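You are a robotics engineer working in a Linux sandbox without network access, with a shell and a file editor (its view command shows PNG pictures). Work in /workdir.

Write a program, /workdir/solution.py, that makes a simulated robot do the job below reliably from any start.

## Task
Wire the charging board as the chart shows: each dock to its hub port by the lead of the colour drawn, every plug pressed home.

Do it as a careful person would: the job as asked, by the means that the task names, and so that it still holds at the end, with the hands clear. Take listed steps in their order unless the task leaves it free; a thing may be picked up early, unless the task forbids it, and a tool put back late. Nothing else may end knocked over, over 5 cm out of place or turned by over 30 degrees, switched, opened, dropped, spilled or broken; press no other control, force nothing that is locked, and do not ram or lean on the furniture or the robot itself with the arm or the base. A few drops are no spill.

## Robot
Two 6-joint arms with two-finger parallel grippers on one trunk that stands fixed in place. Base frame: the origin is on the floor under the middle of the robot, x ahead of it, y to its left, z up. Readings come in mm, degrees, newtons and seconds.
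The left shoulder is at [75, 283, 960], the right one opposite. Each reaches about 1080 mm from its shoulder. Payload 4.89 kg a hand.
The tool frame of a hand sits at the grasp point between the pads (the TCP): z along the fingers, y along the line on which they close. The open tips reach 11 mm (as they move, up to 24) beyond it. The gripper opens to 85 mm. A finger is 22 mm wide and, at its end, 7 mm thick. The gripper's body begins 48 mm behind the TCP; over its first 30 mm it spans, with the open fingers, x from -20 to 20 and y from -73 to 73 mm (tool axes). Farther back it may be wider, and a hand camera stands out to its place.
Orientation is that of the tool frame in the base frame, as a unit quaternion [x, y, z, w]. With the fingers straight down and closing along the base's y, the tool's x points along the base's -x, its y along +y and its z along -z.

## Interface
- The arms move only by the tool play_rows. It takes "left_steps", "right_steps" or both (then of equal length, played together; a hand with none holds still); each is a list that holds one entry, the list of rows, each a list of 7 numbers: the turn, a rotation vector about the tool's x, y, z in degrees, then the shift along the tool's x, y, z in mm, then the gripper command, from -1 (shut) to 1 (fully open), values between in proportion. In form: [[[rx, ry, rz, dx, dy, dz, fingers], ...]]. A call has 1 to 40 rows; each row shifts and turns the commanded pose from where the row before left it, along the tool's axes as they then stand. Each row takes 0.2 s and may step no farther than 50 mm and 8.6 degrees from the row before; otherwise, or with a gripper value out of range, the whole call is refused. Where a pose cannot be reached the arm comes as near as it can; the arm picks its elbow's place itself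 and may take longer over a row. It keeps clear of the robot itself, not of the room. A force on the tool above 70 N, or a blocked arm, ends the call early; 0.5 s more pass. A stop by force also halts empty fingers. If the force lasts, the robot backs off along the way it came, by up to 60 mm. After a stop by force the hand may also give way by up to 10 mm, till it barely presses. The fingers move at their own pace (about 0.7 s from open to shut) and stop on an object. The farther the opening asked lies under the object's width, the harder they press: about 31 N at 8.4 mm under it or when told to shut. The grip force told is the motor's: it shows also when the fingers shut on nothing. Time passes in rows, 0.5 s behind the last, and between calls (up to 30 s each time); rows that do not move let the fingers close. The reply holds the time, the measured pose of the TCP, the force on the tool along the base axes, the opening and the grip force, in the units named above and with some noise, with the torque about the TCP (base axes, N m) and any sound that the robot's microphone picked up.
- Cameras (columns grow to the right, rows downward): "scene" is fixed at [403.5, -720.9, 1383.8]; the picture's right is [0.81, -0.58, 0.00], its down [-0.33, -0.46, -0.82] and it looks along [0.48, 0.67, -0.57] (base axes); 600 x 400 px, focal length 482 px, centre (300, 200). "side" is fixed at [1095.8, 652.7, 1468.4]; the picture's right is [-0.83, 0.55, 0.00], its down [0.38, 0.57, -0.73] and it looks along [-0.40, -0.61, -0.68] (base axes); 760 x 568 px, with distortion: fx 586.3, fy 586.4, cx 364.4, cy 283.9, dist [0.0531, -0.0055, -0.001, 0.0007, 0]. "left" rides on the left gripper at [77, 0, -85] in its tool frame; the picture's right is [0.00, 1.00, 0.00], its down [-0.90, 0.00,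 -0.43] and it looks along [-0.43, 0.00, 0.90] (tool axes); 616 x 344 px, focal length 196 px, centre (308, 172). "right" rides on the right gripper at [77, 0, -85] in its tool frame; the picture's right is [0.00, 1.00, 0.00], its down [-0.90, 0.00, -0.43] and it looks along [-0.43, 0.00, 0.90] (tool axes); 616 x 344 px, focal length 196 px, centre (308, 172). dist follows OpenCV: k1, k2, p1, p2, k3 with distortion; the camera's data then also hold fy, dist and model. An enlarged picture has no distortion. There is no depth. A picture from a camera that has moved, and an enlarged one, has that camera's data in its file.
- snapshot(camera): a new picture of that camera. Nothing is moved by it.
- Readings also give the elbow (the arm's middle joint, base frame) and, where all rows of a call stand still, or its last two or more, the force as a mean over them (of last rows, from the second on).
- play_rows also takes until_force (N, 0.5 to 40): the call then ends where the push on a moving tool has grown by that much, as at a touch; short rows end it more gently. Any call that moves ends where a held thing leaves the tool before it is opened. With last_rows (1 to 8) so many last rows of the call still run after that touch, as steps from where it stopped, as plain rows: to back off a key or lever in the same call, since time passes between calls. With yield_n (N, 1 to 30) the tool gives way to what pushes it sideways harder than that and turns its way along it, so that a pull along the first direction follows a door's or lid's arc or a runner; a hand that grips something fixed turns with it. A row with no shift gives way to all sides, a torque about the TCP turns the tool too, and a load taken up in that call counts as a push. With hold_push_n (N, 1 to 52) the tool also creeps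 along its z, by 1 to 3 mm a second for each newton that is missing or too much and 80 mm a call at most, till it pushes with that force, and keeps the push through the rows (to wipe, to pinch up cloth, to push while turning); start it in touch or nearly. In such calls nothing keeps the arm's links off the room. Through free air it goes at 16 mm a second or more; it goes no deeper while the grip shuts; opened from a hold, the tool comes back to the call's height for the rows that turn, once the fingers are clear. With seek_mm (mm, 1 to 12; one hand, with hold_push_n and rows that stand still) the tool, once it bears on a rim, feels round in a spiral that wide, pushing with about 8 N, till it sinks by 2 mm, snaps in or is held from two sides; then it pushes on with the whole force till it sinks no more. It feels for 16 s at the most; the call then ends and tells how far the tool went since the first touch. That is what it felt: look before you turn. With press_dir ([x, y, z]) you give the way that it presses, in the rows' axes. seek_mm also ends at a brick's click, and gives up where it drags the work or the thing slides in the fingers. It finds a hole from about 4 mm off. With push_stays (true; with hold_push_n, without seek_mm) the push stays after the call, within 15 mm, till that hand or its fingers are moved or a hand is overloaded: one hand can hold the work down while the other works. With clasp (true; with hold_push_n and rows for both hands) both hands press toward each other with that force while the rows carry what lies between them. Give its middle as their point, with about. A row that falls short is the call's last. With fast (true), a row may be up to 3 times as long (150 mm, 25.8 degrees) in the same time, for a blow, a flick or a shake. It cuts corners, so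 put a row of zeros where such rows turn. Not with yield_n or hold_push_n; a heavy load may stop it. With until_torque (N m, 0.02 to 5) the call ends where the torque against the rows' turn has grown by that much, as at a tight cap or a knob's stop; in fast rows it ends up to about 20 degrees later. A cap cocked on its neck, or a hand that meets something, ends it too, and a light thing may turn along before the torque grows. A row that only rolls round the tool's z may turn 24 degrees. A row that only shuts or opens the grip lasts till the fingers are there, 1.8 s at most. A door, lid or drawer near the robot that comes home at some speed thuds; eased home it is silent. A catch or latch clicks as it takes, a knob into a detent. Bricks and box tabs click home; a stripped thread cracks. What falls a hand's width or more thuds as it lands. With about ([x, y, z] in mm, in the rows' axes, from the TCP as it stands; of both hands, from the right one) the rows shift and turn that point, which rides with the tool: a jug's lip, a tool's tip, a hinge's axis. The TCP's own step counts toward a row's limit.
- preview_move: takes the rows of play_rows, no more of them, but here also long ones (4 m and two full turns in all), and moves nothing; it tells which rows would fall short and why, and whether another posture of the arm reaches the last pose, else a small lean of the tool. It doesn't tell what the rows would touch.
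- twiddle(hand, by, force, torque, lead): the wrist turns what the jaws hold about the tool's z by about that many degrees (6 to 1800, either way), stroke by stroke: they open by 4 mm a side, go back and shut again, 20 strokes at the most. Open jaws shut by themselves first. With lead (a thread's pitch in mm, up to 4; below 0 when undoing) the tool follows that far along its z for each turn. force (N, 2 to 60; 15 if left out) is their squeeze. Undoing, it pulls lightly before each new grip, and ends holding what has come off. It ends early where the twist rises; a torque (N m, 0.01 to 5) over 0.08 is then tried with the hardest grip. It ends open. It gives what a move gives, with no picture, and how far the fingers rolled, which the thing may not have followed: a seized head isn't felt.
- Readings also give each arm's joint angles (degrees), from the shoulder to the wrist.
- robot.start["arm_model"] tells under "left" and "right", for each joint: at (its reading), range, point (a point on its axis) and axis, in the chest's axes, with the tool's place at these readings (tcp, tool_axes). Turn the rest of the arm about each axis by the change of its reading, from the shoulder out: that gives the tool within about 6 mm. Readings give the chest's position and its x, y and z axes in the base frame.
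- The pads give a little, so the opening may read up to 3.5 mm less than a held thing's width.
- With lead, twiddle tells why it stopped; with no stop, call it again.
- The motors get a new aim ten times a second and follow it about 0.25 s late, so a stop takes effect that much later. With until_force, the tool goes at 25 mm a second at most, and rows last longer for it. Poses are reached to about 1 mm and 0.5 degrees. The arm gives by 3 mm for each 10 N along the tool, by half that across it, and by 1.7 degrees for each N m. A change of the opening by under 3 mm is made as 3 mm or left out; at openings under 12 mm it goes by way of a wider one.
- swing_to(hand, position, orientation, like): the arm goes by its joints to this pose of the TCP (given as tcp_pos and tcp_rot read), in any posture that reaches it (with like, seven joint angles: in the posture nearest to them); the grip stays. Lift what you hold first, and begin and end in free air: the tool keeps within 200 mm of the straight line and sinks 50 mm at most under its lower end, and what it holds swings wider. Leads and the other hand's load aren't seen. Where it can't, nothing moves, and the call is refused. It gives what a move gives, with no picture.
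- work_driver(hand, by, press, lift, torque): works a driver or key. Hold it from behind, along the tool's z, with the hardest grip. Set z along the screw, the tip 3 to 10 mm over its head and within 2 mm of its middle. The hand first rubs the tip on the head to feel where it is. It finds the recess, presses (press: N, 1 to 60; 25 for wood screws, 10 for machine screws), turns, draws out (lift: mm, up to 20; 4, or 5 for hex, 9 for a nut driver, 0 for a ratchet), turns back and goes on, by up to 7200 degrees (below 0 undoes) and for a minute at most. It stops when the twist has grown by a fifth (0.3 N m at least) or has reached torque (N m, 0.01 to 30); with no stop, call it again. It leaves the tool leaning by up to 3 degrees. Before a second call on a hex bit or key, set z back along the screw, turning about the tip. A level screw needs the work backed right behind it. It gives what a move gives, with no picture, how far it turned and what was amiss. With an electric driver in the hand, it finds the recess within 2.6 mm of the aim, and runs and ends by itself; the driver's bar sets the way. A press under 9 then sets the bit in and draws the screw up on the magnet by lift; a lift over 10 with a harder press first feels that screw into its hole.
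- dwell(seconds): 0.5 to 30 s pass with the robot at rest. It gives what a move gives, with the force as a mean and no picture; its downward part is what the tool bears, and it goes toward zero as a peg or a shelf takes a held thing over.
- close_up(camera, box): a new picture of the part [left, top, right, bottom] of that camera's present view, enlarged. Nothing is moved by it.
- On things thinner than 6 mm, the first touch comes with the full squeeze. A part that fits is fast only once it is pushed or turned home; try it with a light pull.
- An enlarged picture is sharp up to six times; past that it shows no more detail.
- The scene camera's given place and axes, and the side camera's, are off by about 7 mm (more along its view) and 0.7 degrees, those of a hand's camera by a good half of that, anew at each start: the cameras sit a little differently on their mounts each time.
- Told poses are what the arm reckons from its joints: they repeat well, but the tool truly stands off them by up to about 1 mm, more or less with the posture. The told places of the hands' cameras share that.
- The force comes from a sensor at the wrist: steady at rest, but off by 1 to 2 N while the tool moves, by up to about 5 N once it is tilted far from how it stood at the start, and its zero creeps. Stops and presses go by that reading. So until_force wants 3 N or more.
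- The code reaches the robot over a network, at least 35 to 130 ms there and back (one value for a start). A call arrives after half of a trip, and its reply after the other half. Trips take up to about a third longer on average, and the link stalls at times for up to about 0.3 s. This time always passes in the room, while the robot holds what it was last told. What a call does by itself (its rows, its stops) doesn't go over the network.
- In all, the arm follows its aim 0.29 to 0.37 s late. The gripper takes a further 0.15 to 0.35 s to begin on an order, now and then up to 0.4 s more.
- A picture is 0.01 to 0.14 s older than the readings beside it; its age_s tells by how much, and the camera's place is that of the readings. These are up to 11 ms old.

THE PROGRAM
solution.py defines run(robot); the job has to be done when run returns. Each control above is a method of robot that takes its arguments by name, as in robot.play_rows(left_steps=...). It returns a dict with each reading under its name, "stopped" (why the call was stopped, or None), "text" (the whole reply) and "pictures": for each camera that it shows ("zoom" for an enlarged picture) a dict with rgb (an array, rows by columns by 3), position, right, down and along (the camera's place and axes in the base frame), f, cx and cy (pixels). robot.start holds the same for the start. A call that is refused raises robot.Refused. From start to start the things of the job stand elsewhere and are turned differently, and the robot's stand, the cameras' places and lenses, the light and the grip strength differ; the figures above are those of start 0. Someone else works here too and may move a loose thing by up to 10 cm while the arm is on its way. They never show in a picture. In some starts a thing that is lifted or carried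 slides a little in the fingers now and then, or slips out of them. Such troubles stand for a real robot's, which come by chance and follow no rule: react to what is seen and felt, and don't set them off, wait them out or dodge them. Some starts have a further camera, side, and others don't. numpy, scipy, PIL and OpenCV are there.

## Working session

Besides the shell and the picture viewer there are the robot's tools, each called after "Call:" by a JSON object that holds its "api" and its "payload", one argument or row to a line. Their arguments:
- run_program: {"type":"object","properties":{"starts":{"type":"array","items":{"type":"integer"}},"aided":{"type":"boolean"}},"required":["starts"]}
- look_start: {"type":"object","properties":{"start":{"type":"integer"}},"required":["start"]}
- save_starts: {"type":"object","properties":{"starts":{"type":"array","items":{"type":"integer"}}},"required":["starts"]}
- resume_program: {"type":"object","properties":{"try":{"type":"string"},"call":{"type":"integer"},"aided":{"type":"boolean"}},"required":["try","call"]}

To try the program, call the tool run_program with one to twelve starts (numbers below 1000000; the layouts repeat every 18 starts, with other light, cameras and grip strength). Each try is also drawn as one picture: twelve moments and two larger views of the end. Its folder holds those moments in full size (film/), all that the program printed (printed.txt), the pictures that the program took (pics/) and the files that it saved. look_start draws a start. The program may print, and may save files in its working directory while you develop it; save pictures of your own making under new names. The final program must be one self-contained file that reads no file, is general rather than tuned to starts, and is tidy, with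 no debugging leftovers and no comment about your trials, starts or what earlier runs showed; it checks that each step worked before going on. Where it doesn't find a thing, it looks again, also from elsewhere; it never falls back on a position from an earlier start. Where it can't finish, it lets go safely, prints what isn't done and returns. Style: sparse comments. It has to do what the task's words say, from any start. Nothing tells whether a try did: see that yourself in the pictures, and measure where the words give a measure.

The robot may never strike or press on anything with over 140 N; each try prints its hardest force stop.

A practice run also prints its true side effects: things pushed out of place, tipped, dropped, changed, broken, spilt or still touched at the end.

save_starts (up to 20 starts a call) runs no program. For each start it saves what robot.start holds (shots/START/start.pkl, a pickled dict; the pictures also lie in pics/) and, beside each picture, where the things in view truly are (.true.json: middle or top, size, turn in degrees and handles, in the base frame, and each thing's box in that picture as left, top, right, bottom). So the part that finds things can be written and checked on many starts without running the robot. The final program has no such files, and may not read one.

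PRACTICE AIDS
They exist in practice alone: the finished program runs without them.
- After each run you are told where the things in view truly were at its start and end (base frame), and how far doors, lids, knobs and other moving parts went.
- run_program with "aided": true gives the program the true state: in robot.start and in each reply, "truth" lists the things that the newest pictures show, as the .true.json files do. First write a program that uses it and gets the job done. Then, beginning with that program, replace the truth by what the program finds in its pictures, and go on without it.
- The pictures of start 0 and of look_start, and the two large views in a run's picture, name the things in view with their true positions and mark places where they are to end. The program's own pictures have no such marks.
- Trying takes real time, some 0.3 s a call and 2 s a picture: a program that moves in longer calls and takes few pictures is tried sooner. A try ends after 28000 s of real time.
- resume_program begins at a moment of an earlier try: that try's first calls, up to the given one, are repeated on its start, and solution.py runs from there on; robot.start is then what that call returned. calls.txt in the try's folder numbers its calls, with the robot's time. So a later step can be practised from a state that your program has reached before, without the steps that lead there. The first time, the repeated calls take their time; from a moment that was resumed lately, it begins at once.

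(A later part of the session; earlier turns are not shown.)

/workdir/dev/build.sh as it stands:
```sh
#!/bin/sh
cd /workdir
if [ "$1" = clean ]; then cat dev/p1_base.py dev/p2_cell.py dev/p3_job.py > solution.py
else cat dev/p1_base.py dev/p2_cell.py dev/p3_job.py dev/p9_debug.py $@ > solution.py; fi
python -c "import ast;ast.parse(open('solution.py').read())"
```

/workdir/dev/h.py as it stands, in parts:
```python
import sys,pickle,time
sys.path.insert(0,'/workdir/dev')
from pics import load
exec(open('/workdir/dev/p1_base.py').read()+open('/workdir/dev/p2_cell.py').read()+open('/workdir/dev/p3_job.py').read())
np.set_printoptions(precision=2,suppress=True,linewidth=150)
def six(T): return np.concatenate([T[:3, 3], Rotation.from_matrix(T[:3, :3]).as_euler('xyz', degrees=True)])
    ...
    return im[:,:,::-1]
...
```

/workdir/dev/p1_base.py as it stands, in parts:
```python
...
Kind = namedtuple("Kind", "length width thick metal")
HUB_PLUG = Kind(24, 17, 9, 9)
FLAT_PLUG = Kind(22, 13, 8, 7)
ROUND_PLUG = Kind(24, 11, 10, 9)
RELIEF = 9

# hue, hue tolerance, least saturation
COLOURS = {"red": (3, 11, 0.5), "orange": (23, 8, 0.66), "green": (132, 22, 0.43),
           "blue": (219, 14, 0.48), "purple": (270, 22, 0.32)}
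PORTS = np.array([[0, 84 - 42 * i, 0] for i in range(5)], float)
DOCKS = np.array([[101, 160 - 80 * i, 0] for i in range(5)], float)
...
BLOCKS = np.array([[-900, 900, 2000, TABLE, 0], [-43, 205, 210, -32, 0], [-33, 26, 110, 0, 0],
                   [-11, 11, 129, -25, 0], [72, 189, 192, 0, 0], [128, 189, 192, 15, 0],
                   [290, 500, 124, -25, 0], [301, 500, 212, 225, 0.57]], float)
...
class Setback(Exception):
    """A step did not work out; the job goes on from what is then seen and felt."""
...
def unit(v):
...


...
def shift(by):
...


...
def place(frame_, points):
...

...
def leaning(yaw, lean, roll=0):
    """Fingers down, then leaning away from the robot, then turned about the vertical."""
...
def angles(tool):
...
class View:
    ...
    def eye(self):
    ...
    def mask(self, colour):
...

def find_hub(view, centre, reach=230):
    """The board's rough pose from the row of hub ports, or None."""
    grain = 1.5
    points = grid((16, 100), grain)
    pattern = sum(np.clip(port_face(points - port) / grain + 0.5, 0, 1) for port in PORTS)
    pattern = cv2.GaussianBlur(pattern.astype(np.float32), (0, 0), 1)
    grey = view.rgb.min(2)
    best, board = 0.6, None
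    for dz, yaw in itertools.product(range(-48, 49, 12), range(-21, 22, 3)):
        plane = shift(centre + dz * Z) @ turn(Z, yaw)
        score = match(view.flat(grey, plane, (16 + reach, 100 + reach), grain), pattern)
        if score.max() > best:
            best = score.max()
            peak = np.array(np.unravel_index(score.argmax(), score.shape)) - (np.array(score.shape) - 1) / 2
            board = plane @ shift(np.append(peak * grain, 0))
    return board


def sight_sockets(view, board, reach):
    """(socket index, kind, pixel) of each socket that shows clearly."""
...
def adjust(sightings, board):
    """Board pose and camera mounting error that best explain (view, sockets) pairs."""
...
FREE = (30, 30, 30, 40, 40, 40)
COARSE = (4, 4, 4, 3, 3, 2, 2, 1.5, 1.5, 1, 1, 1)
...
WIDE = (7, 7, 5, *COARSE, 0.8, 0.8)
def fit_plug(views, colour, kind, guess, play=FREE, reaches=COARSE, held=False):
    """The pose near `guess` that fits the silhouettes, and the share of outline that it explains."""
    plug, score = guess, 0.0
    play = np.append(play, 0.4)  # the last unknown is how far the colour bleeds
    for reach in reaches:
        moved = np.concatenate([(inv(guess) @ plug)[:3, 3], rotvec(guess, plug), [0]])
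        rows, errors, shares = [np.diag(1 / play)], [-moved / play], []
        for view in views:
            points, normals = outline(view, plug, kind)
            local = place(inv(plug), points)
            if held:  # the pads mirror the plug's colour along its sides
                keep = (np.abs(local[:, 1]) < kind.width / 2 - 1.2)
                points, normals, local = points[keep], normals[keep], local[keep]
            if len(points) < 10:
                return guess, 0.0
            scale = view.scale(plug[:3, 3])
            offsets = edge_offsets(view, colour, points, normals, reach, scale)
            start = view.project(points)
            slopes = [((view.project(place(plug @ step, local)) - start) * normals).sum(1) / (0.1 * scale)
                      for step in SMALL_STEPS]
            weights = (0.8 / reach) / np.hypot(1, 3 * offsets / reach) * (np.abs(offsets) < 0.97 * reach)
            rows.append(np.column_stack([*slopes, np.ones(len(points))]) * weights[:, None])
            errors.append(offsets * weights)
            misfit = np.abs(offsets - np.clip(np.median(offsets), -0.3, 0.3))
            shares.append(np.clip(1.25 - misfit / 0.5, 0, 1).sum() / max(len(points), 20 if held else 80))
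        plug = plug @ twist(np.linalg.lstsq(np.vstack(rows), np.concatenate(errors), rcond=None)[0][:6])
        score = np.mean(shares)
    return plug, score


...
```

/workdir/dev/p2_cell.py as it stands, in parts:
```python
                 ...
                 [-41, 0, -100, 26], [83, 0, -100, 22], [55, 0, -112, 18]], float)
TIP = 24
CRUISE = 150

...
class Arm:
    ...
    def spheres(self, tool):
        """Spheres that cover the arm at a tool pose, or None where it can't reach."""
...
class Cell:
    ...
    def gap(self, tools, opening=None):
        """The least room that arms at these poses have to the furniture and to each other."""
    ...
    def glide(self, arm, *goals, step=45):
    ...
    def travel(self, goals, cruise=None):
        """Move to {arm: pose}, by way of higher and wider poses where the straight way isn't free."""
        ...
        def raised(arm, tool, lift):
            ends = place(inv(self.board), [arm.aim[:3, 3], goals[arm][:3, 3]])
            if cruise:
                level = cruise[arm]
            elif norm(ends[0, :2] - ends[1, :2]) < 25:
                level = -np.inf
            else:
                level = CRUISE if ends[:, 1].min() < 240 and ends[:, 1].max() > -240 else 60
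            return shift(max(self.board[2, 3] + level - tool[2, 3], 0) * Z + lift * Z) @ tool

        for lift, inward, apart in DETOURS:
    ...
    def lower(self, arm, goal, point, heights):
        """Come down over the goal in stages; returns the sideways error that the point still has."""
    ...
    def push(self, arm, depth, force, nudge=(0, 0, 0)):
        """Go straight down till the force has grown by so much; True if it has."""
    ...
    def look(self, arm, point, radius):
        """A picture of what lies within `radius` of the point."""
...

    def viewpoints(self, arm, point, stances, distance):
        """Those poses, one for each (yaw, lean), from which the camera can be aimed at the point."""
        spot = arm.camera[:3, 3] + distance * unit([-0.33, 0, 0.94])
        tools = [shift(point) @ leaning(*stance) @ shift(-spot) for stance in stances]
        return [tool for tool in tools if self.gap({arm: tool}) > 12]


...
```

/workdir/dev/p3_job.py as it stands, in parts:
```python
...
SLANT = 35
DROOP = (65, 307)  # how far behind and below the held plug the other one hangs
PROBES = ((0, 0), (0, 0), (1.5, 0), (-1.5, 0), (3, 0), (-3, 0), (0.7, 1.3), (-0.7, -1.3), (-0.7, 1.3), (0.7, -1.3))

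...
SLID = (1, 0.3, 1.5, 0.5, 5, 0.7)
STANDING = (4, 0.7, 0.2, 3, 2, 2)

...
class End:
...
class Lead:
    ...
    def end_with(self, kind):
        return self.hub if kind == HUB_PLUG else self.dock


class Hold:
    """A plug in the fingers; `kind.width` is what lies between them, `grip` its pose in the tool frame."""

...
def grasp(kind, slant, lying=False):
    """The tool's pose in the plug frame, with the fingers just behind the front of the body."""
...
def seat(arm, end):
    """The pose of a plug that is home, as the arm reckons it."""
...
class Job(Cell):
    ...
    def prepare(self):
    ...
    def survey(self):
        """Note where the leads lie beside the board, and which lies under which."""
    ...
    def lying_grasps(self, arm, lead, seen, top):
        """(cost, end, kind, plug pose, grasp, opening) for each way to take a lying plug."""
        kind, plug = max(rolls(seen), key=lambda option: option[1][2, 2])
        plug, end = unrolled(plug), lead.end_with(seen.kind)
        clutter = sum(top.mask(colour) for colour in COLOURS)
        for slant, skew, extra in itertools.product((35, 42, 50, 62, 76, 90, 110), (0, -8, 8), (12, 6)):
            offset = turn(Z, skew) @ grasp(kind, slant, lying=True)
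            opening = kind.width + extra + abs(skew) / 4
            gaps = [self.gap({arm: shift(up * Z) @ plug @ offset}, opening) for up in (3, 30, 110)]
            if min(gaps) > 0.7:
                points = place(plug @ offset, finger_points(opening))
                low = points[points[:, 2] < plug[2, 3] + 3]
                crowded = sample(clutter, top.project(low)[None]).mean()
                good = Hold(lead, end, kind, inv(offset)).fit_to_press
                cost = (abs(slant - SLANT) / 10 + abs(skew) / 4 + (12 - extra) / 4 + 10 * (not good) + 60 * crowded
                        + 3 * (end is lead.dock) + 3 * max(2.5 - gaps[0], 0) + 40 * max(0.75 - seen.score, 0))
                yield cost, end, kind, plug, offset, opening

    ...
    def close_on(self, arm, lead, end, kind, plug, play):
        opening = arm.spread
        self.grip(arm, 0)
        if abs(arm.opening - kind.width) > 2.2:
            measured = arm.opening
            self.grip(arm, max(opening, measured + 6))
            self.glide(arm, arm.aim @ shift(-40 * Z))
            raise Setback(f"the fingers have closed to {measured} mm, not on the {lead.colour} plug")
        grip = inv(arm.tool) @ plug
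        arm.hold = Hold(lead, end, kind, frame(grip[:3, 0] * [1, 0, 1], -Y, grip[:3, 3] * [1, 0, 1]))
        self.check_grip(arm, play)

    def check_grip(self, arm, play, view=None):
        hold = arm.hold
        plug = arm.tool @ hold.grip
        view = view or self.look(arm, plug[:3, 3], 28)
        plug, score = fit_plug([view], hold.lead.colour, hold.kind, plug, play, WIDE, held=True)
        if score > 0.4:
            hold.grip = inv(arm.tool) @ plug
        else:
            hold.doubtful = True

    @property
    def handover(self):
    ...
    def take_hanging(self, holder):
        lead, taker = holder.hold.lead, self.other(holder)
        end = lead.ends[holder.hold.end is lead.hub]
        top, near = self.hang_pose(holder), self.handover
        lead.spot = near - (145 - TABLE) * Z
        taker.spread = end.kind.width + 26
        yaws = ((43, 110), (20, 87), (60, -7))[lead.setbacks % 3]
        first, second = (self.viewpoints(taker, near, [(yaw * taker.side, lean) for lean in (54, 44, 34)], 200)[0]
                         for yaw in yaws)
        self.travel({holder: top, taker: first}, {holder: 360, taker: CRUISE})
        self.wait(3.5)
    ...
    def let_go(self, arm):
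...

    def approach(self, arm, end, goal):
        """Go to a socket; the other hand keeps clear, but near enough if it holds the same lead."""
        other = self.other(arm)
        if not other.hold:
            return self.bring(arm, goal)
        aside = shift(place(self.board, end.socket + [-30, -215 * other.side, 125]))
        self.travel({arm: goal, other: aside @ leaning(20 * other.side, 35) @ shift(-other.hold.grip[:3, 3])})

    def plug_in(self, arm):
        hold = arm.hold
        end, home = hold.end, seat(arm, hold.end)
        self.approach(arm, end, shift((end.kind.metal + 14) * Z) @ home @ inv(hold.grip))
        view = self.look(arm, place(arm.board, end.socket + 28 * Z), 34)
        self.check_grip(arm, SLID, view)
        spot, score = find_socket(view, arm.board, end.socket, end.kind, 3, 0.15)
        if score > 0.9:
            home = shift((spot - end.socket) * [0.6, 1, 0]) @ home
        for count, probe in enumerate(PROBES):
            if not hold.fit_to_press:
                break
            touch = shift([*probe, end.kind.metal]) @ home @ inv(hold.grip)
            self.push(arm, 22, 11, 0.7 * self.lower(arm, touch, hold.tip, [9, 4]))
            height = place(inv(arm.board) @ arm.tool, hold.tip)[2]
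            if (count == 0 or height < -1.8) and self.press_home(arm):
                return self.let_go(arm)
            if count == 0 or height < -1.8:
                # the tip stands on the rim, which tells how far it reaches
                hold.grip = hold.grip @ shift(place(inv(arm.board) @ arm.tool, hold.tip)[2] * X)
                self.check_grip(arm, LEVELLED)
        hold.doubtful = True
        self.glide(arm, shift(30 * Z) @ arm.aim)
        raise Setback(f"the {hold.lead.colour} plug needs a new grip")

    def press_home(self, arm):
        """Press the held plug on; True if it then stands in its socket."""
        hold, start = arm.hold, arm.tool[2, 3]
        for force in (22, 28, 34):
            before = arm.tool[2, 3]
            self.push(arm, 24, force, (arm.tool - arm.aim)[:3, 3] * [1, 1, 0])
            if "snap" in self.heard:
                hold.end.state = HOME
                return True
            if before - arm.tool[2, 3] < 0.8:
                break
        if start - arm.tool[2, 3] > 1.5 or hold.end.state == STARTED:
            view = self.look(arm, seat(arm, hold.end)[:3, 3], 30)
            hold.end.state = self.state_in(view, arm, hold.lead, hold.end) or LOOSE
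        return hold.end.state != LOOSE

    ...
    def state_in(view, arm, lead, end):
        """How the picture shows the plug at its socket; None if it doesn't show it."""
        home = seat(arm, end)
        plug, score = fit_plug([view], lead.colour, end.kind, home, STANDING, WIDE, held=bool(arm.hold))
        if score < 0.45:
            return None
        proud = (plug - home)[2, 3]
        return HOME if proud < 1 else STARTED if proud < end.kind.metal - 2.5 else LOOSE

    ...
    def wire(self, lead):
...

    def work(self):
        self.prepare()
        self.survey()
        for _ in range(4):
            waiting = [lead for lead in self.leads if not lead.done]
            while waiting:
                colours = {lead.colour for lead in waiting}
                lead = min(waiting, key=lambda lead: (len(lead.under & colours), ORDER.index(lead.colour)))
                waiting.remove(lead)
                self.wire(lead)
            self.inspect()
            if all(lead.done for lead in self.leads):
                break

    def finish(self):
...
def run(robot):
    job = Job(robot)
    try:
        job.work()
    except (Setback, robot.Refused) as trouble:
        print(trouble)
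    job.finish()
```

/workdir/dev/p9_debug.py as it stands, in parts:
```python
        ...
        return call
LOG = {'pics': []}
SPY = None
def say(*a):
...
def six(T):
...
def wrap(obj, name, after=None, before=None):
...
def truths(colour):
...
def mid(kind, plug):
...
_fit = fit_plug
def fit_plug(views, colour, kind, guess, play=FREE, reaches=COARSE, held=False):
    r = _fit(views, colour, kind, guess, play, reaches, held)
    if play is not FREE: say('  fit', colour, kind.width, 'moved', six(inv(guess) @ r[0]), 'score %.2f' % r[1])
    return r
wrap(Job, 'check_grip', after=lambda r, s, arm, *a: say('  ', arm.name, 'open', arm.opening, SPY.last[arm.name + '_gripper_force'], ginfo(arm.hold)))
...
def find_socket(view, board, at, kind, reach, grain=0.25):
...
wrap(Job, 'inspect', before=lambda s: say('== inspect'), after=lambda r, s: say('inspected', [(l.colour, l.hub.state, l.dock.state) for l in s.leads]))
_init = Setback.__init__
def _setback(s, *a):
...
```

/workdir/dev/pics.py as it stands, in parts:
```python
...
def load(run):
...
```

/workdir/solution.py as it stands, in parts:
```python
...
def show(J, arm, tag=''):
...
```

```bash
cd /workdir && python - <<'E'
p='dev/p1_base.py'; s=open(p).read()
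s=s.replace('''RELIEF = 9
''','''RELIEF = 9
TIP = 24  # how far the nearly shut fingers reach past the tool frame
''')
s=s.replace('''def fit_plug(views, colour, kind, guess, play=FREE, reaches=COARSE, held=False):
''','''def clear_of_fingers(points, eye, tool, width):
    """Which points have no finger in front of them nor, mirroring their colour, right behind them."""
    sights = (eye - points) / norm(eye - points, axis=1)[:, None]
    x, y, z = place(inv(tool), points + sights * np.arange(-12, 26, 1.5)[:, None, None]).T
    return ~((np.abs(x) < 12.5) & (z < TIP + 1) & (np.abs(np.abs(y) - width / 2 - 6) < 7.2)).any(1)


def fit_plug(views, colour, kind, guess, play=FREE, reaches=COARSE, tool=None):
''')
s=s.replace('''            local = place(inv(plug), points)
            if held:  # the pads mirror the plug's colour along its sides
                keep = (np.abs(local[:, 1]) < kind.width / 2 - 1.2)
                points, normals, local = points[keep], normals[keep], local[keep]
            if len(points) < 10:
                return guess, 0.0
''','''            if tool is not None:
                keep = clear_of_fingers(points, view.eye, tool, kind.width)
                points, normals = points[keep], normals[keep]
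            if len(points) < 8:
                return guess, 0.0
            local = place(inv(plug), points)
''')
s=s.replace("max(len(points), 20 if held else 80))","max(len(points), 80 if tool is None else 15))")
s=s.replace("        score = np.mean(shares)\n","        score = np.mean(shares) if tool is None else min(shares)\n")
s=s.replace('''def find_hub(''','''def anchor(view, board, end, reach):
    """Correct the camera's place by where the socket appears; False if that doesn't show."""
    spot, score = find_socket(view, board, end.socket, end.kind, reach, 0.15)
    if score > 0.8:
        view.pose = shift(board[:3, :3] @ (end.socket - spot)) @ view.pose
    return score > 0.8


def find_hub(''')
open(p,'w').write(s)

p='dev/p2_cell.py'; s=open(p).read()
s=s.replace("TIP = 24\n","")
s=s.replace('''            return shift(max(self.board[2, 3] + level - tool[2, 3], 0) * Z + lift * Z) @ tool
''','''            rise = max(self.board[2, 3] + level - tool[2, 3], 0) + lift
            for inward in range(0, int(0.8 * rise) + 1, 20):
                if arm.spheres(shift([30 - inward, 0, rise]) @ tool) is not None:
                    break
            return shift([-inward, 0, rise]) @ tool
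''')
s=s.replace('''    def viewpoints(self, arm, point, stances, distance):
        """Those poses, one for each (yaw, lean), from which the camera can be aimed at the point."""
        spot = arm.camera[:3, 3] + distance * unit([-0.33, 0, 0.94])
        tools = [shift(point) @ leaning(*stance) @ shift(-spot) for stance in stances]
        return [tool for tool in tools if self.gap({arm: tool}) > 12]
''','''    def viewpoints(self, arm, point, stances, distance):
        """Those poses, one for each (yaw, lean), from which the camera can be aimed at the point."""
        spot = arm.camera[:3, 3] + distance * unit([-0.33, 0, 0.94])
        tools = [shift(point) @ leaning(*stance) @ shift(-spot) for stance in stances]
        return [tool for tool in tools if self.gap({arm: tool}) > 12]
''')
open(p,'w').write(s)

p='dev/p3_job.py'; s=open(p).read()
s=s.replace('''        self.check_grip(arm, play)

    def check_grip(self, arm, play, view=None):
        hold = arm.hold
        plug = arm.tool @ hold.grip
        view = view or self.look(arm, plug[:3, 3], 28)
        plug, score = fit_plug([view], hold.lead.colour, hold.kind, plug, play, WIDE, held=True)
        if score > 0.4:
            hold.grip = inv(arm.tool) @ plug
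        else:
            hold.doubtful = True
''','''        self.check_grip(arm, play)

    def check_grip(self, arm, play, views=None):
        """Measure how the plug sits in the fingers; False if the pictures don't show it."""
        hold = arm.hold
        plug = arm.tool @ hold.grip
        views = views or [self.look(arm, plug[:3, 3], 28)]
        plug, score = fit_plug(views, hold.lead.colour, hold.kind, plug, play, WIDE, arm.tool)
        hold.doubtful = score < 0.4
        if not hold.doubtful:
            hold.grip = inv(arm.tool) @ plug
        return not hold.doubtful
''')
old=s[s.index('    def approach(self'):s.index('    def press_home')]
new='''    def approach(self, arm, end, goal):
        """Go to a socket, with the other hand near enough for the cord and watching from the side."""
        other, point = self.other(arm), place(self.board, end.socket + 20 * Z)
        stances = [(yaw * other.side, lean) for yaw in (60, 70, 48) for lean in (45, 35)]
        for tool in self.viewpoints(other, point, stances, 250) + self.viewpoints(other, point, stances, 310):
            if self.gap({arm: goal, other: tool}) > min(self.gap({arm: goal}), 15) - 1:
                return self.travel({arm: goal, other: tool})
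        raise Setback("no room for both hands")

    def sight_in(self, arm):
        """Measure the held plug against the socket below it, with the cameras of both hands."""
        end, other = arm.hold.end, self.other(arm)
        own = self.look(arm, place(arm.board, end.socket + 28 * Z), 34)
        anchor(own, arm.board, end, 3)
        side = self.look(other, place(other.board, end.socket + 20 * Z), 34)
        side.pose = arm.board @ inv(other.board) @ side.pose
        anchor(side, arm.board, end, 6)
        if not self.check_grip(arm, CARRIED, [own, side]):
            self.check_grip(arm, SLID, [own])

    def plug_in(self, arm):
        hold = arm.hold
        end, home = hold.end, seat(arm, hold.end)
        hover = shift((end.kind.metal + 14) * Z) @ home
        self.approach(arm, end, hover @ inv(hold.grip))
        for probes in PROBES:
            self.glide(arm, hover @ inv(hold.grip), step=15)
            self.sight_in(arm)
            if not hold.fit_to_press:
                break
            for probe in probes:
                touch = shift([*probe, end.kind.metal]) @ home @ inv(hold.grip)
                self.push(arm, 22, 11, 0.7 * self.lower(arm, touch, hold.tip, [9, 4]))
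                entered = place(inv(arm.board) @ arm.tool, hold.tip)[2] < -1.8
                if (entered or probe == (0, 0)) and self.press_home(arm):
                    return self.let_go(arm)
        hold.doubtful = True
        self.glide(arm, shift(30 * Z) @ arm.aim)
        raise Setback(f"the {hold.lead.colour} plug needs a new grip")

'''
s=s.replace(old,new)
s=s.replace("self.push(arm, 24, force, (arm.tool - arm.aim)[:3, 3] * [1, 1, 0])","self.push(arm, 24, force)")
s=s.replace("WIDE, held=bool(arm.hold))","WIDE, arm.tool if arm.hold else None)")
s=s.replace("PROBES = ((0, 0), (0, 0), (1.5, 0), (-1.5, 0), (3, 0), (-3, 0), (0.7, 1.3), (-0.7, -1.3), (-0.7, 1.3), (0.7, -1.3))",
"PROBES = ([(0, 0)], [(0, 0), (1.4, 0), (-1.4, 0)], [(0, 1.3), (0, -1.3), (2.8, 0), (-2.8, 0)])")
s=s.replace('''STANDING = (''','''CARRIED = (2, 0.7, 3, 0.5, 8, 1)
STANDING = (''')
open(p,'w').write(s)

p='dev/p9_debug.py'; s=open(p).read()
s=s.replace('''def fit_plug(views, colour, kind, guess, play=FREE, reaches=COARSE, held=False):
    r = _fit(views, colour, kind, guess, play, reaches, held)
    if play is not FREE: say('  fit', colour, kind.width, 'moved', six(inv(guess) @ r[0]), 'score %.2f' % r[1])
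''','''def fit_plug(views, colour, kind, guess, play=FREE, reaches=COARSE, tool=None):
    r = _fit(views, colour, kind, guess, play, reaches, tool)
    if play is not FREE:
        say('  fit', len(views), colour, kind.width, 'moved', six(inv(guess) @ r[0]), 'score %.2f' % r[1], *([mid(kind, r[0]), 'tilt %.1f' % np.degrees(np.arccos(-r[0][2, 0])), truths(colour)] if len(views) > 1 else []))
        LOG['fits'].append(dict(n=SPY.n, views=[(v.n, v.pose) for v in views], colour=colour, kind=tuple(kind), guess=guess, play=play, reaches=reaches, tool=tool, out=r))
''')
s=s.replace("LOG = {'pics': []}","LOG = {'pics': [], 'fits': [], 'states': {}}")
s=s.replace('''_init = Setback.__init__''','''_vinit = View.__init__
def _view(s, *a):
    _vinit(s, *a); s.n = SPY.n
View.__init__ = _view
def dump_state(job):
    def end(e): return (tuple(e.kind), e.socket, e.state)
    return dict(board=job.board, leads=[(l.colour, end(l.hub), end(l.dock), {k: v for k, v in vars(l).items() if k not in ('colour', 'hub', 'dock', 'ends')}) for l in job.leads],
                arms=[({k: v for k, v in vars(a).items() if k != 'hold'}, a.hold and (a.hold.lead.colour, a.hold.end is a.hold.lead.dock, tuple(a.hold.kind), a.hold.grip, a.hold.doubtful)) for a in job.arms])
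def load_state(robot, st):
    job = Job.__new__(Job); job.robot = robot; job.board = st['board']; job.blocks = BLOCKS; job.heard = ''; job.leads = []; job.arms = []
    def end(t):
        e = End(Kind(*t[0]), t[1]); e.state = t[2]; return e
    for c, h, d, rest in st['leads']:
        l = Lead(c, end(h), end(d)); vars(l).update(rest); job.leads.append(l)
    for d, h in st['arms']:
        a = Arm.__new__(Arm); vars(a).update(d); a.hold = None
        if h:
            l = next(l for l in job.leads if l.colour == h[0]); a.hold = Hold(l, l.ends[h[1]], Kind(*h[2]), h[3]); a.hold.doubtful = h[4]
        job.arms.append(a)
    return job
for n_ in ('step', 'inspect'):
    wrap(Job, n_, before=lambda s, *a: LOG['states'].__setitem__(SPY.n, pickle.dumps(dump_state(s))))
_init = Setback.__init__''')
open(p,'w').write(s)
E
cat > dev/resume.py <<'E'
"""python dev/resume.py RUN CALL [extra.py] : build solution.py that goes on from the saved state"""
import sys,pickle,glob,base64,subprocess
run,call=int(sys.argv[1]),int(sys.argv[2])
L=pickle.load(open(glob.glob(f'/workdir/runs/{run:03d}_*')[0]+'/log.pkl','rb'))
code=f'''
import base64
STATE = pickle.loads(base64.b64decode({base64.b64encode(L["states"][call])!r}))
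def _run(robot):
    robot.n = {call}
    job = load_state(robot, STATE)
    try:
        for arm in job.arms:
            if arm.hold: job.wire(arm.hold.lead)
        job.wire_all()
    except (Setback, robot.Refused) as trouble:
        print(trouble)
    job.finish()
'''
open('/workdir/dev/_resume.py','w').write(code)
subprocess.run(['/workdir/dev/build.sh','dev/_resume.py',*sys.argv[3:]])
E
python - <<'E'
p='/workdir/dev/p3_job.py'; s=open(p).read()
s=s.replace('''    def work(self):
        self.prepare()
        self.survey()
        for _ in range(4):''','''    def wire_all(self):
        for _ in range(4):''')
s=s.replace('''        job.work()
''','''        job.prepare()
        job.survey()
        job.wire_all()
''')
open(p,'w').write(s)
E
cat > dev/t11.py <<'E'
exec(open('dev/h.py').read())
class R: pass
r=R(); r.start=pickle.load(open('shots/0/start.pkl','rb'))
J=Job(r); J.blocks=BLOCKS
got={}
J.travel=lambda g: got.update(g)
for bx,by in itertools.product((560,770),(-115,100)):
    J.board=shift([bx,by,784.4])
    for arm in J.arms:
        arm.board=J.board; out=[]
        for kind,s in [(HUB_PLUG,p) for p in PORTS[::2]]+[(FLAT_PLUG,p) for p in DOCKS]:
            e=End(kind,s); arm.spread=0; J.other(arm).spread=25
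            goal=shift(23*Z)@seat(arm,e)@grasp(kind,35)
            try:
                J.approach(arm,e,goal); t=got[J.other(arm)]; out.append((*np.round(angles(t)[:2]).astype(int).tolist(),int(norm((t@arm.camera)[:3,3]-place(J.board,s+20*Z))),int(J.gap(got))))
            except Setback: out.append(None)
        print(bx,by,arm.name,out)
E
python dev/t11.py; dev/build.sh
```

```text
560 -115 right [(-60, 45, 310, 27), (-60, 45, 310, 27), (-60, 45, 310, 27), (-60, 45, 310, 27), (-60, 45, 310, 27), (-60, 45, 310, 27), (-60, 45, 310, 27), (-60, 45, 310, 27)]
560 -115 left [(60, 45, 309, 27), (60, 45, 309, 27), (60, 45, 309, 27), (60, 45, 309, 27), (60, 45, 309, 27), (60, 45, 309, 27), (60, 45, 309, 27), (60, 45, 309, 27)]
560 100 right [(-60, 45, 310, 27), (-60, 45, 310, 27), (-60, 45, 310, 27), (-60, 45, 310, 27), (-60, 45, 310, 27), (-60, 45, 310, 27), (-60, 45, 310, 27), (-60, 45, 310, 27)]
560 100 left [(60, 45, 309, 27), (60, 45, 309, 27), (60, 45, 309, 27), (60, 45, 309, 27), (60, 45, 309, 27), (60, 45, 309, 27), (60, 45, 309, 27), (60, 45, 309, 27)]
770 -115 right [(-60, 45, 310, 27), (-60, 45, 310, 27), (-60, 45, 310, 27), (-60, 45, 310, 27), (-60, 45, 310, 27), (-60, 45, 310, 27), (-60, 45, 310, 27), (-60, 45, 310, 27)]
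770 -115 left [(60, 45, 309, 27), (60, 45, 309, 27), (60, 45, 309, 27), (60, 45, 309, 27), (60, 45, 309, 27), (60, 45, 309, 27), (60, 45, 309, 27), None]
770 100 right [(-60, 45, 310, 27), (-60, 45, 310, 27), (-60, 45, 310, 27), None, (-60, 45, 310, 27), (-60, 45, 310, 27), (-60, 45, 310, 27), (-60, 45, 310, 27)]
770 100 left [(60, 45, 309, 27), (60, 45, 309, 27), (60, 45, 309, 27), (60, 45, 309, 27), (60, 45, 309, 27), (60, 45, 309, 27), (60, 45, 309, 27), (60, 45, 309, 27)]
```

```bash
cd /workdir && cat > dev/t12.py <<'E'
exec(open('dev/h.py').read())
class R: pass
B=[]
for i in range(18):
    r=R(); r.start=pickle.load(open(f'shots/{i}/start.pkl','rb'))
    J=Job(r); J.blocks=BLOCKS
    for h in('right','left'):
        v=View(r.start['pictures'][h]); b=find_hub(v,np.array([700,0,780.]))
        if b is not None: break
    b=adjust([(v,sight_sockets(v,b,14))],b)[0]; b[:3,3]=v.eye+(b[:3,3]-v.eye)*(784.4-v.eye[2])/(b[2,3]-v.eye[2]); J.board=b; B.append(b)
    out=[]
    for arm in J.arms:
        arm.board=b
        for kind,s in [(HUB_PLUG,p) for p in PORTS]+[(FLAT_PLUG,p) for p in DOCKS]:
            for up in (0,130):
                if J.gap({arm:shift(up*Z)@seat(arm,End(kind,s))@grasp(kind,35)},20)<-5: out.append((arm.name,s[:2].tolist(),up))
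    print(i,b[:3,3],out)
pickle.dump(B,open('dev/boards.pkl','wb'))
J.board=shift([700,0,784.4]); arm,o=J.arms; arm.board=J.board; arm.spread=0; o.spread=25
e=End(FLAT_PLUG,DOCKS[2]); goal=shift(23*Z)@seat(arm,e)@grasp(FLAT_PLUG,35)
for d in (230,250,270,290):
    print(d,[(y,l,int(J.gap({arm:goal,o:t}))) for y in (60,70,80) for l in (55,45) for t in J.viewpoints(o,place(J.board,e.socket+20*Z),[(y*o.side,l)],d)])
E
python dev/t12.py
```

```text
0 [755.63  -9.04 784.4 ] []
1 [660.44  91.87 784.4 ] []
2 [713.7   45.98 784.4 ] []
3 [712.67  36.18 784.4 ] []
4 [667.37  -8.91 784.4 ] []
5 [663.92 -67.85 784.4 ] []
6 [721.48 -62.19 784.4 ] []
7 [658.88 -61.3  784.4 ] []
8 [662.44  36.54 784.4 ] []
9 [564.45 -99.95 784.4 ] []
10 [611.2   -7.77 784.4 ] []
11 [ 713.1  -105.15  784.4 ] [('left', [101.0, -160.0], 0), ('left', [101.0, -160.0], 130)]
12 [ 613.63 -106.97  784.4 ] []
13 [662.57  40.84 784.4 ] []
14 [609.61  90.26 784.4 ] []
15 [662.01  -9.55 784.4 ] []
16 [664.    -3.52 784.4 ] []
17 [568.77 -26.9  784.4 ] []
230 [(60, 55, -11), (60, 45, -10), (70, 55, -3), (70, 45, -12), (80, 55, 7), (80, 45, -9)]
250 [(60, 55, 0), (60, 45, -5), (70, 55, 10), (70, 45, -3), (80, 55, 20), (80, 45, 3)]
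270 [(60, 55, 18), (60, 45, 12), (70, 55, 26), (70, 45, 15), (80, 55, 27), (80, 45, 20)]
290 [(60, 55, 27), (60, 45, 27), (70, 55, 27), (70, 45, 27), (80, 55, 27), (80, 45, 27)]
numpy/_core/fromnumeric.py:3860: RuntimeWarning: Mean of empty slice.
  return _methods._mean(a, axis=axis, dtype=dtype,
numpy/_core/_methods.py:144: RuntimeWarning: invalid value encountered in scalar divide
  ret = ret.dtype.type(ret / rcount)
```

```bash
cd /workdir && python - <<'E'
p='dev/p3_job.py'; s=open(p).read()
s=s.replace('''for yaw in (60, 70, 48) for lean in (45, 35)]
        for tool in self.viewpoints(other, point, stances, 250) + self.viewpoints(other, point, stances, 310):''','''for yaw in (60, 70, 48) for lean in (50, 40)]
        for tool in self.viewpoints(other, point, stances, 275) + self.viewpoints(other, point, stances, 330):''')
s=s.replace('''        clutter = sum(top.mask(colour) for colour in COLOURS)
''','''        clutter = sum(top.mask(colour) for colour in COLOURS)
        shares = ((arm, end), (self.other(arm), lead.opposite(end)))
        too_far = any(hand.spheres(shift(25 * Z) @ seat(hand, its) @ grasp(its.kind, SLANT)) is None
                      for hand, its in shares)
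''')
s=s.replace("+ 3 * (end is lead.dock) + 3 *","+ 3 * (end is lead.dock) + 50 * too_far + 3 *")
s=s.replace('''        return self.hub if kind == HUB_PLUG else self.dock
''','''        return self.hub if kind == HUB_PLUG else self.dock

    def opposite(self, end):
        return self.dock if end is self.hub else self.hub
''')
s=s.replace("end = lead.ends[holder.hold.end is lead.hub]","end = lead.opposite(holder.hold.end)")
open(p,'w').write(s)
E
dev/build.sh
```

```text
(no output)
```

Call:
{"api": "run_program", "payload": {
  "starts": [0],
  "aided": true
}}

```text
start 0: the program ran to its end; ended at 698 s after 434 calls; force stops 0; side effects: none; picture: runs/015_start0/film.png
truly, at the start (base frame, mm): red lead middle [642.0, -300.0, 742.0]; red plug middle [667.0, -205.0, 744.0], turned -27.0 degrees; red plug middle [704.0, -225.0, 744.0], turned -27.0 degrees; green lead middle [716.0, 262.0, 742.0]; green plug middle [666.0, 178.0, 744.0], turned 162.0 degrees; green plug middle [706.0, 165.0, 745.0], turned 162.0 degrees; blue lead middle [949.0, -366.0, 742.0]; blue plug middle [918.0, -273.0, 744.0], turned 6.0 degrees; blue plug middle [960.0, -270.0, 744.0], turned 6.0 degrees; orange lead middle [941.0, 329.0, 742.0]; orange plug middle [948.0, 231.0, 744.0], turned -163.0 degrees; orange plug middle [989.0, 243.0, 745.0], turned -163.0 degrees; purple lead middle [851.0, 318.0, 742.0]; purple plug middle [791.0, 241.0, 744.0], turned 155.0 degrees; purple plug middle [829.0, 224.0, 744.0], turned 155.0 degrees
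truly, at the end (base frame, mm): red lead middle [852.0, 62.0, 814.0]; red plug middle [764.0, 32.0, 796.0], turned 90.0 degrees; red plug middle [865.0, 150.0, 796.0], turned -89.0 degrees; green lead middle [835.0, 105.0, 869.0]; green plug middle [764.0, 74.0, 796.0], turned 90.0 degrees; green plug middle [865.0, 70.0, 796.0], turned -91.0 degrees; blue lead middle [822.0, -60.0, 802.0]; blue plug middle [765.0, -94.0, 796.0], turned 90.0 degrees; blue plug middle [865.0, -10.0, 796.0], turned 90.0 degrees; orange lead middle [850.0, -10.0, 826.0]; orange plug middle [764.0, -10.0, 796.0], turned 91.0 degrees; orange plug middle [865.0, -90.0, 796.0], turned -90.0 degrees; purple lead middle [854.0, -82.0, 815.0]; purple plug middle [764.0, -52.0, 796.0], turned 91.0 degrees; purple plug middle [865.0, -170.0, 796.0], turned -90.0 degrees
1 -2.46  0.17] score 0.34 [863.35  -6.07 816.52] tilt 2.4 [(17.0, [800.0, -122.0, 890.0], 150.0, 12), (13.0, [865.0, -6.0, 817.0], 90.0, 2)]
[408 663s]    left open 12.9 31.2 grip [ 2.44 -0.11 21.29] slant 35.3 front 7.2 fit False
[408 663s]   fit 1 blue 13 moved [ 0.07 -0.14 -0.01  0.    0.13  0.18] score 0.62
[408 663s]    left open 12.9 31.2 grip [ 2.48  0.03 21.35] slant 35.2 front 7.1 fit True
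[411 666s]   push 11 True nudge [ 0.36 -0.15  0.  ] tool [853.7 -10.  821.4] err [0. 0. 0.] F [-1.3, -0.4, 1.7] tip [-0.19 -0.01  1.04]
[412 668s]    ~ heard: snap
[412 668s]   push 22 True nudge 0 tool [853.8 -10.4 813.3] err [ 0.1 -0.4  0. ] F [0.5, -0.4, 1.5] tip [-0.02 -0.49 -7.04]
[414 671s] == plug_in right blue
[417 676s]   socket [  0. -84.   0.] off [0.75 0.1  0.  ] score 0.95
[418 676s]   socket [  0. -84.   0.] off [-0.29  0.65  0.  ] score 0.96
[418 676s]   fit 2 blue 17 moved [ 0.23 -0.23 -0.5  -0.    0.68  0.02] score 0.81 [764.58 -94.04 819.75] tilt 0.6 [(17.0, [765.0, -94.0, 820.0], 90.0, 4), (13.0, [865.0, -10.0, 796.0], 90.0, 0)]
[418 676s]    right open 16.8 30.6 grip [ 2.4   0.3  20.34] slant 33.7 front 7.8 fit True
[421 680s]   push 11 True nudge [ 0.13  0.13 -0.  ] tool [755.6 -93.7 818.6] err [0.22 0.19 0.  ] F [-0.5, -0.3, 0.4] tip [ 0.73  0.41 -4.61]
[422 682s]    ~ heard: snap
[422 682s]   push 22 True nudge 0 tool [755.6 -94.1 814.3] err [ 0.22 -0.21  0.  ] F [-0.2, 0.0, 2.0] tip [ 0.63  0.26 -8.93]
[424 685s] == inspect
[426 688s]   fit 1 red 17 moved [-0.4   0.    0.   -0.02 -0.24  0.29] score 0.83
[426 688s]   fit 1 orange 17 moved [-0.11  0.27  0.    0.12  0.03  0.16] score 0.89
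[426 688s]   fit 1 green 17 moved [-0.    0.28 -0.01 -0.22  0.    0.07] score 0.86
[426 688s]   fit 1 purple 17 moved [-0.57 -0.02  0.    0.28 -0.57  0.58] score 0.82
[428 690s]   fit 1 red 13 moved [-0.22 -0.39  0.01 -0.05 -0.03 -0.23] score 0.80
[428 690s]   fit 1 green 11 moved [-0.53  0.38  0.01  0.26 -0.06 -0.11] score 0.46
[430 693s]   fit 1 orange 11 moved [-0.41  0.11 -0.    0.09  0.05  0.19] score 0.70
[430 693s]   fit 1 blue 13 moved [-0.17  0.38 -0.02  0.04  0.22  0.19] score 0.63
[430 693s]   fit 1 purple 13 moved [ 0.24 -0.34 -0.01 -0.06  0.05 -0.04] score 0.70
[432 695s]   fit 1 blue 17 moved [-0.5  -0.15  0.    0.03 -0.52  0.04] score 0.91
[432 695s] inspected [('red', 'home', 'home'), ('orange', 'home', 'home'), ('green', 'home', 'home'), ('blue', 'home', 'home'), ('purple', 'home', 'home')]
all leads are home
[434 698s] END pics 151 cpu 44
```

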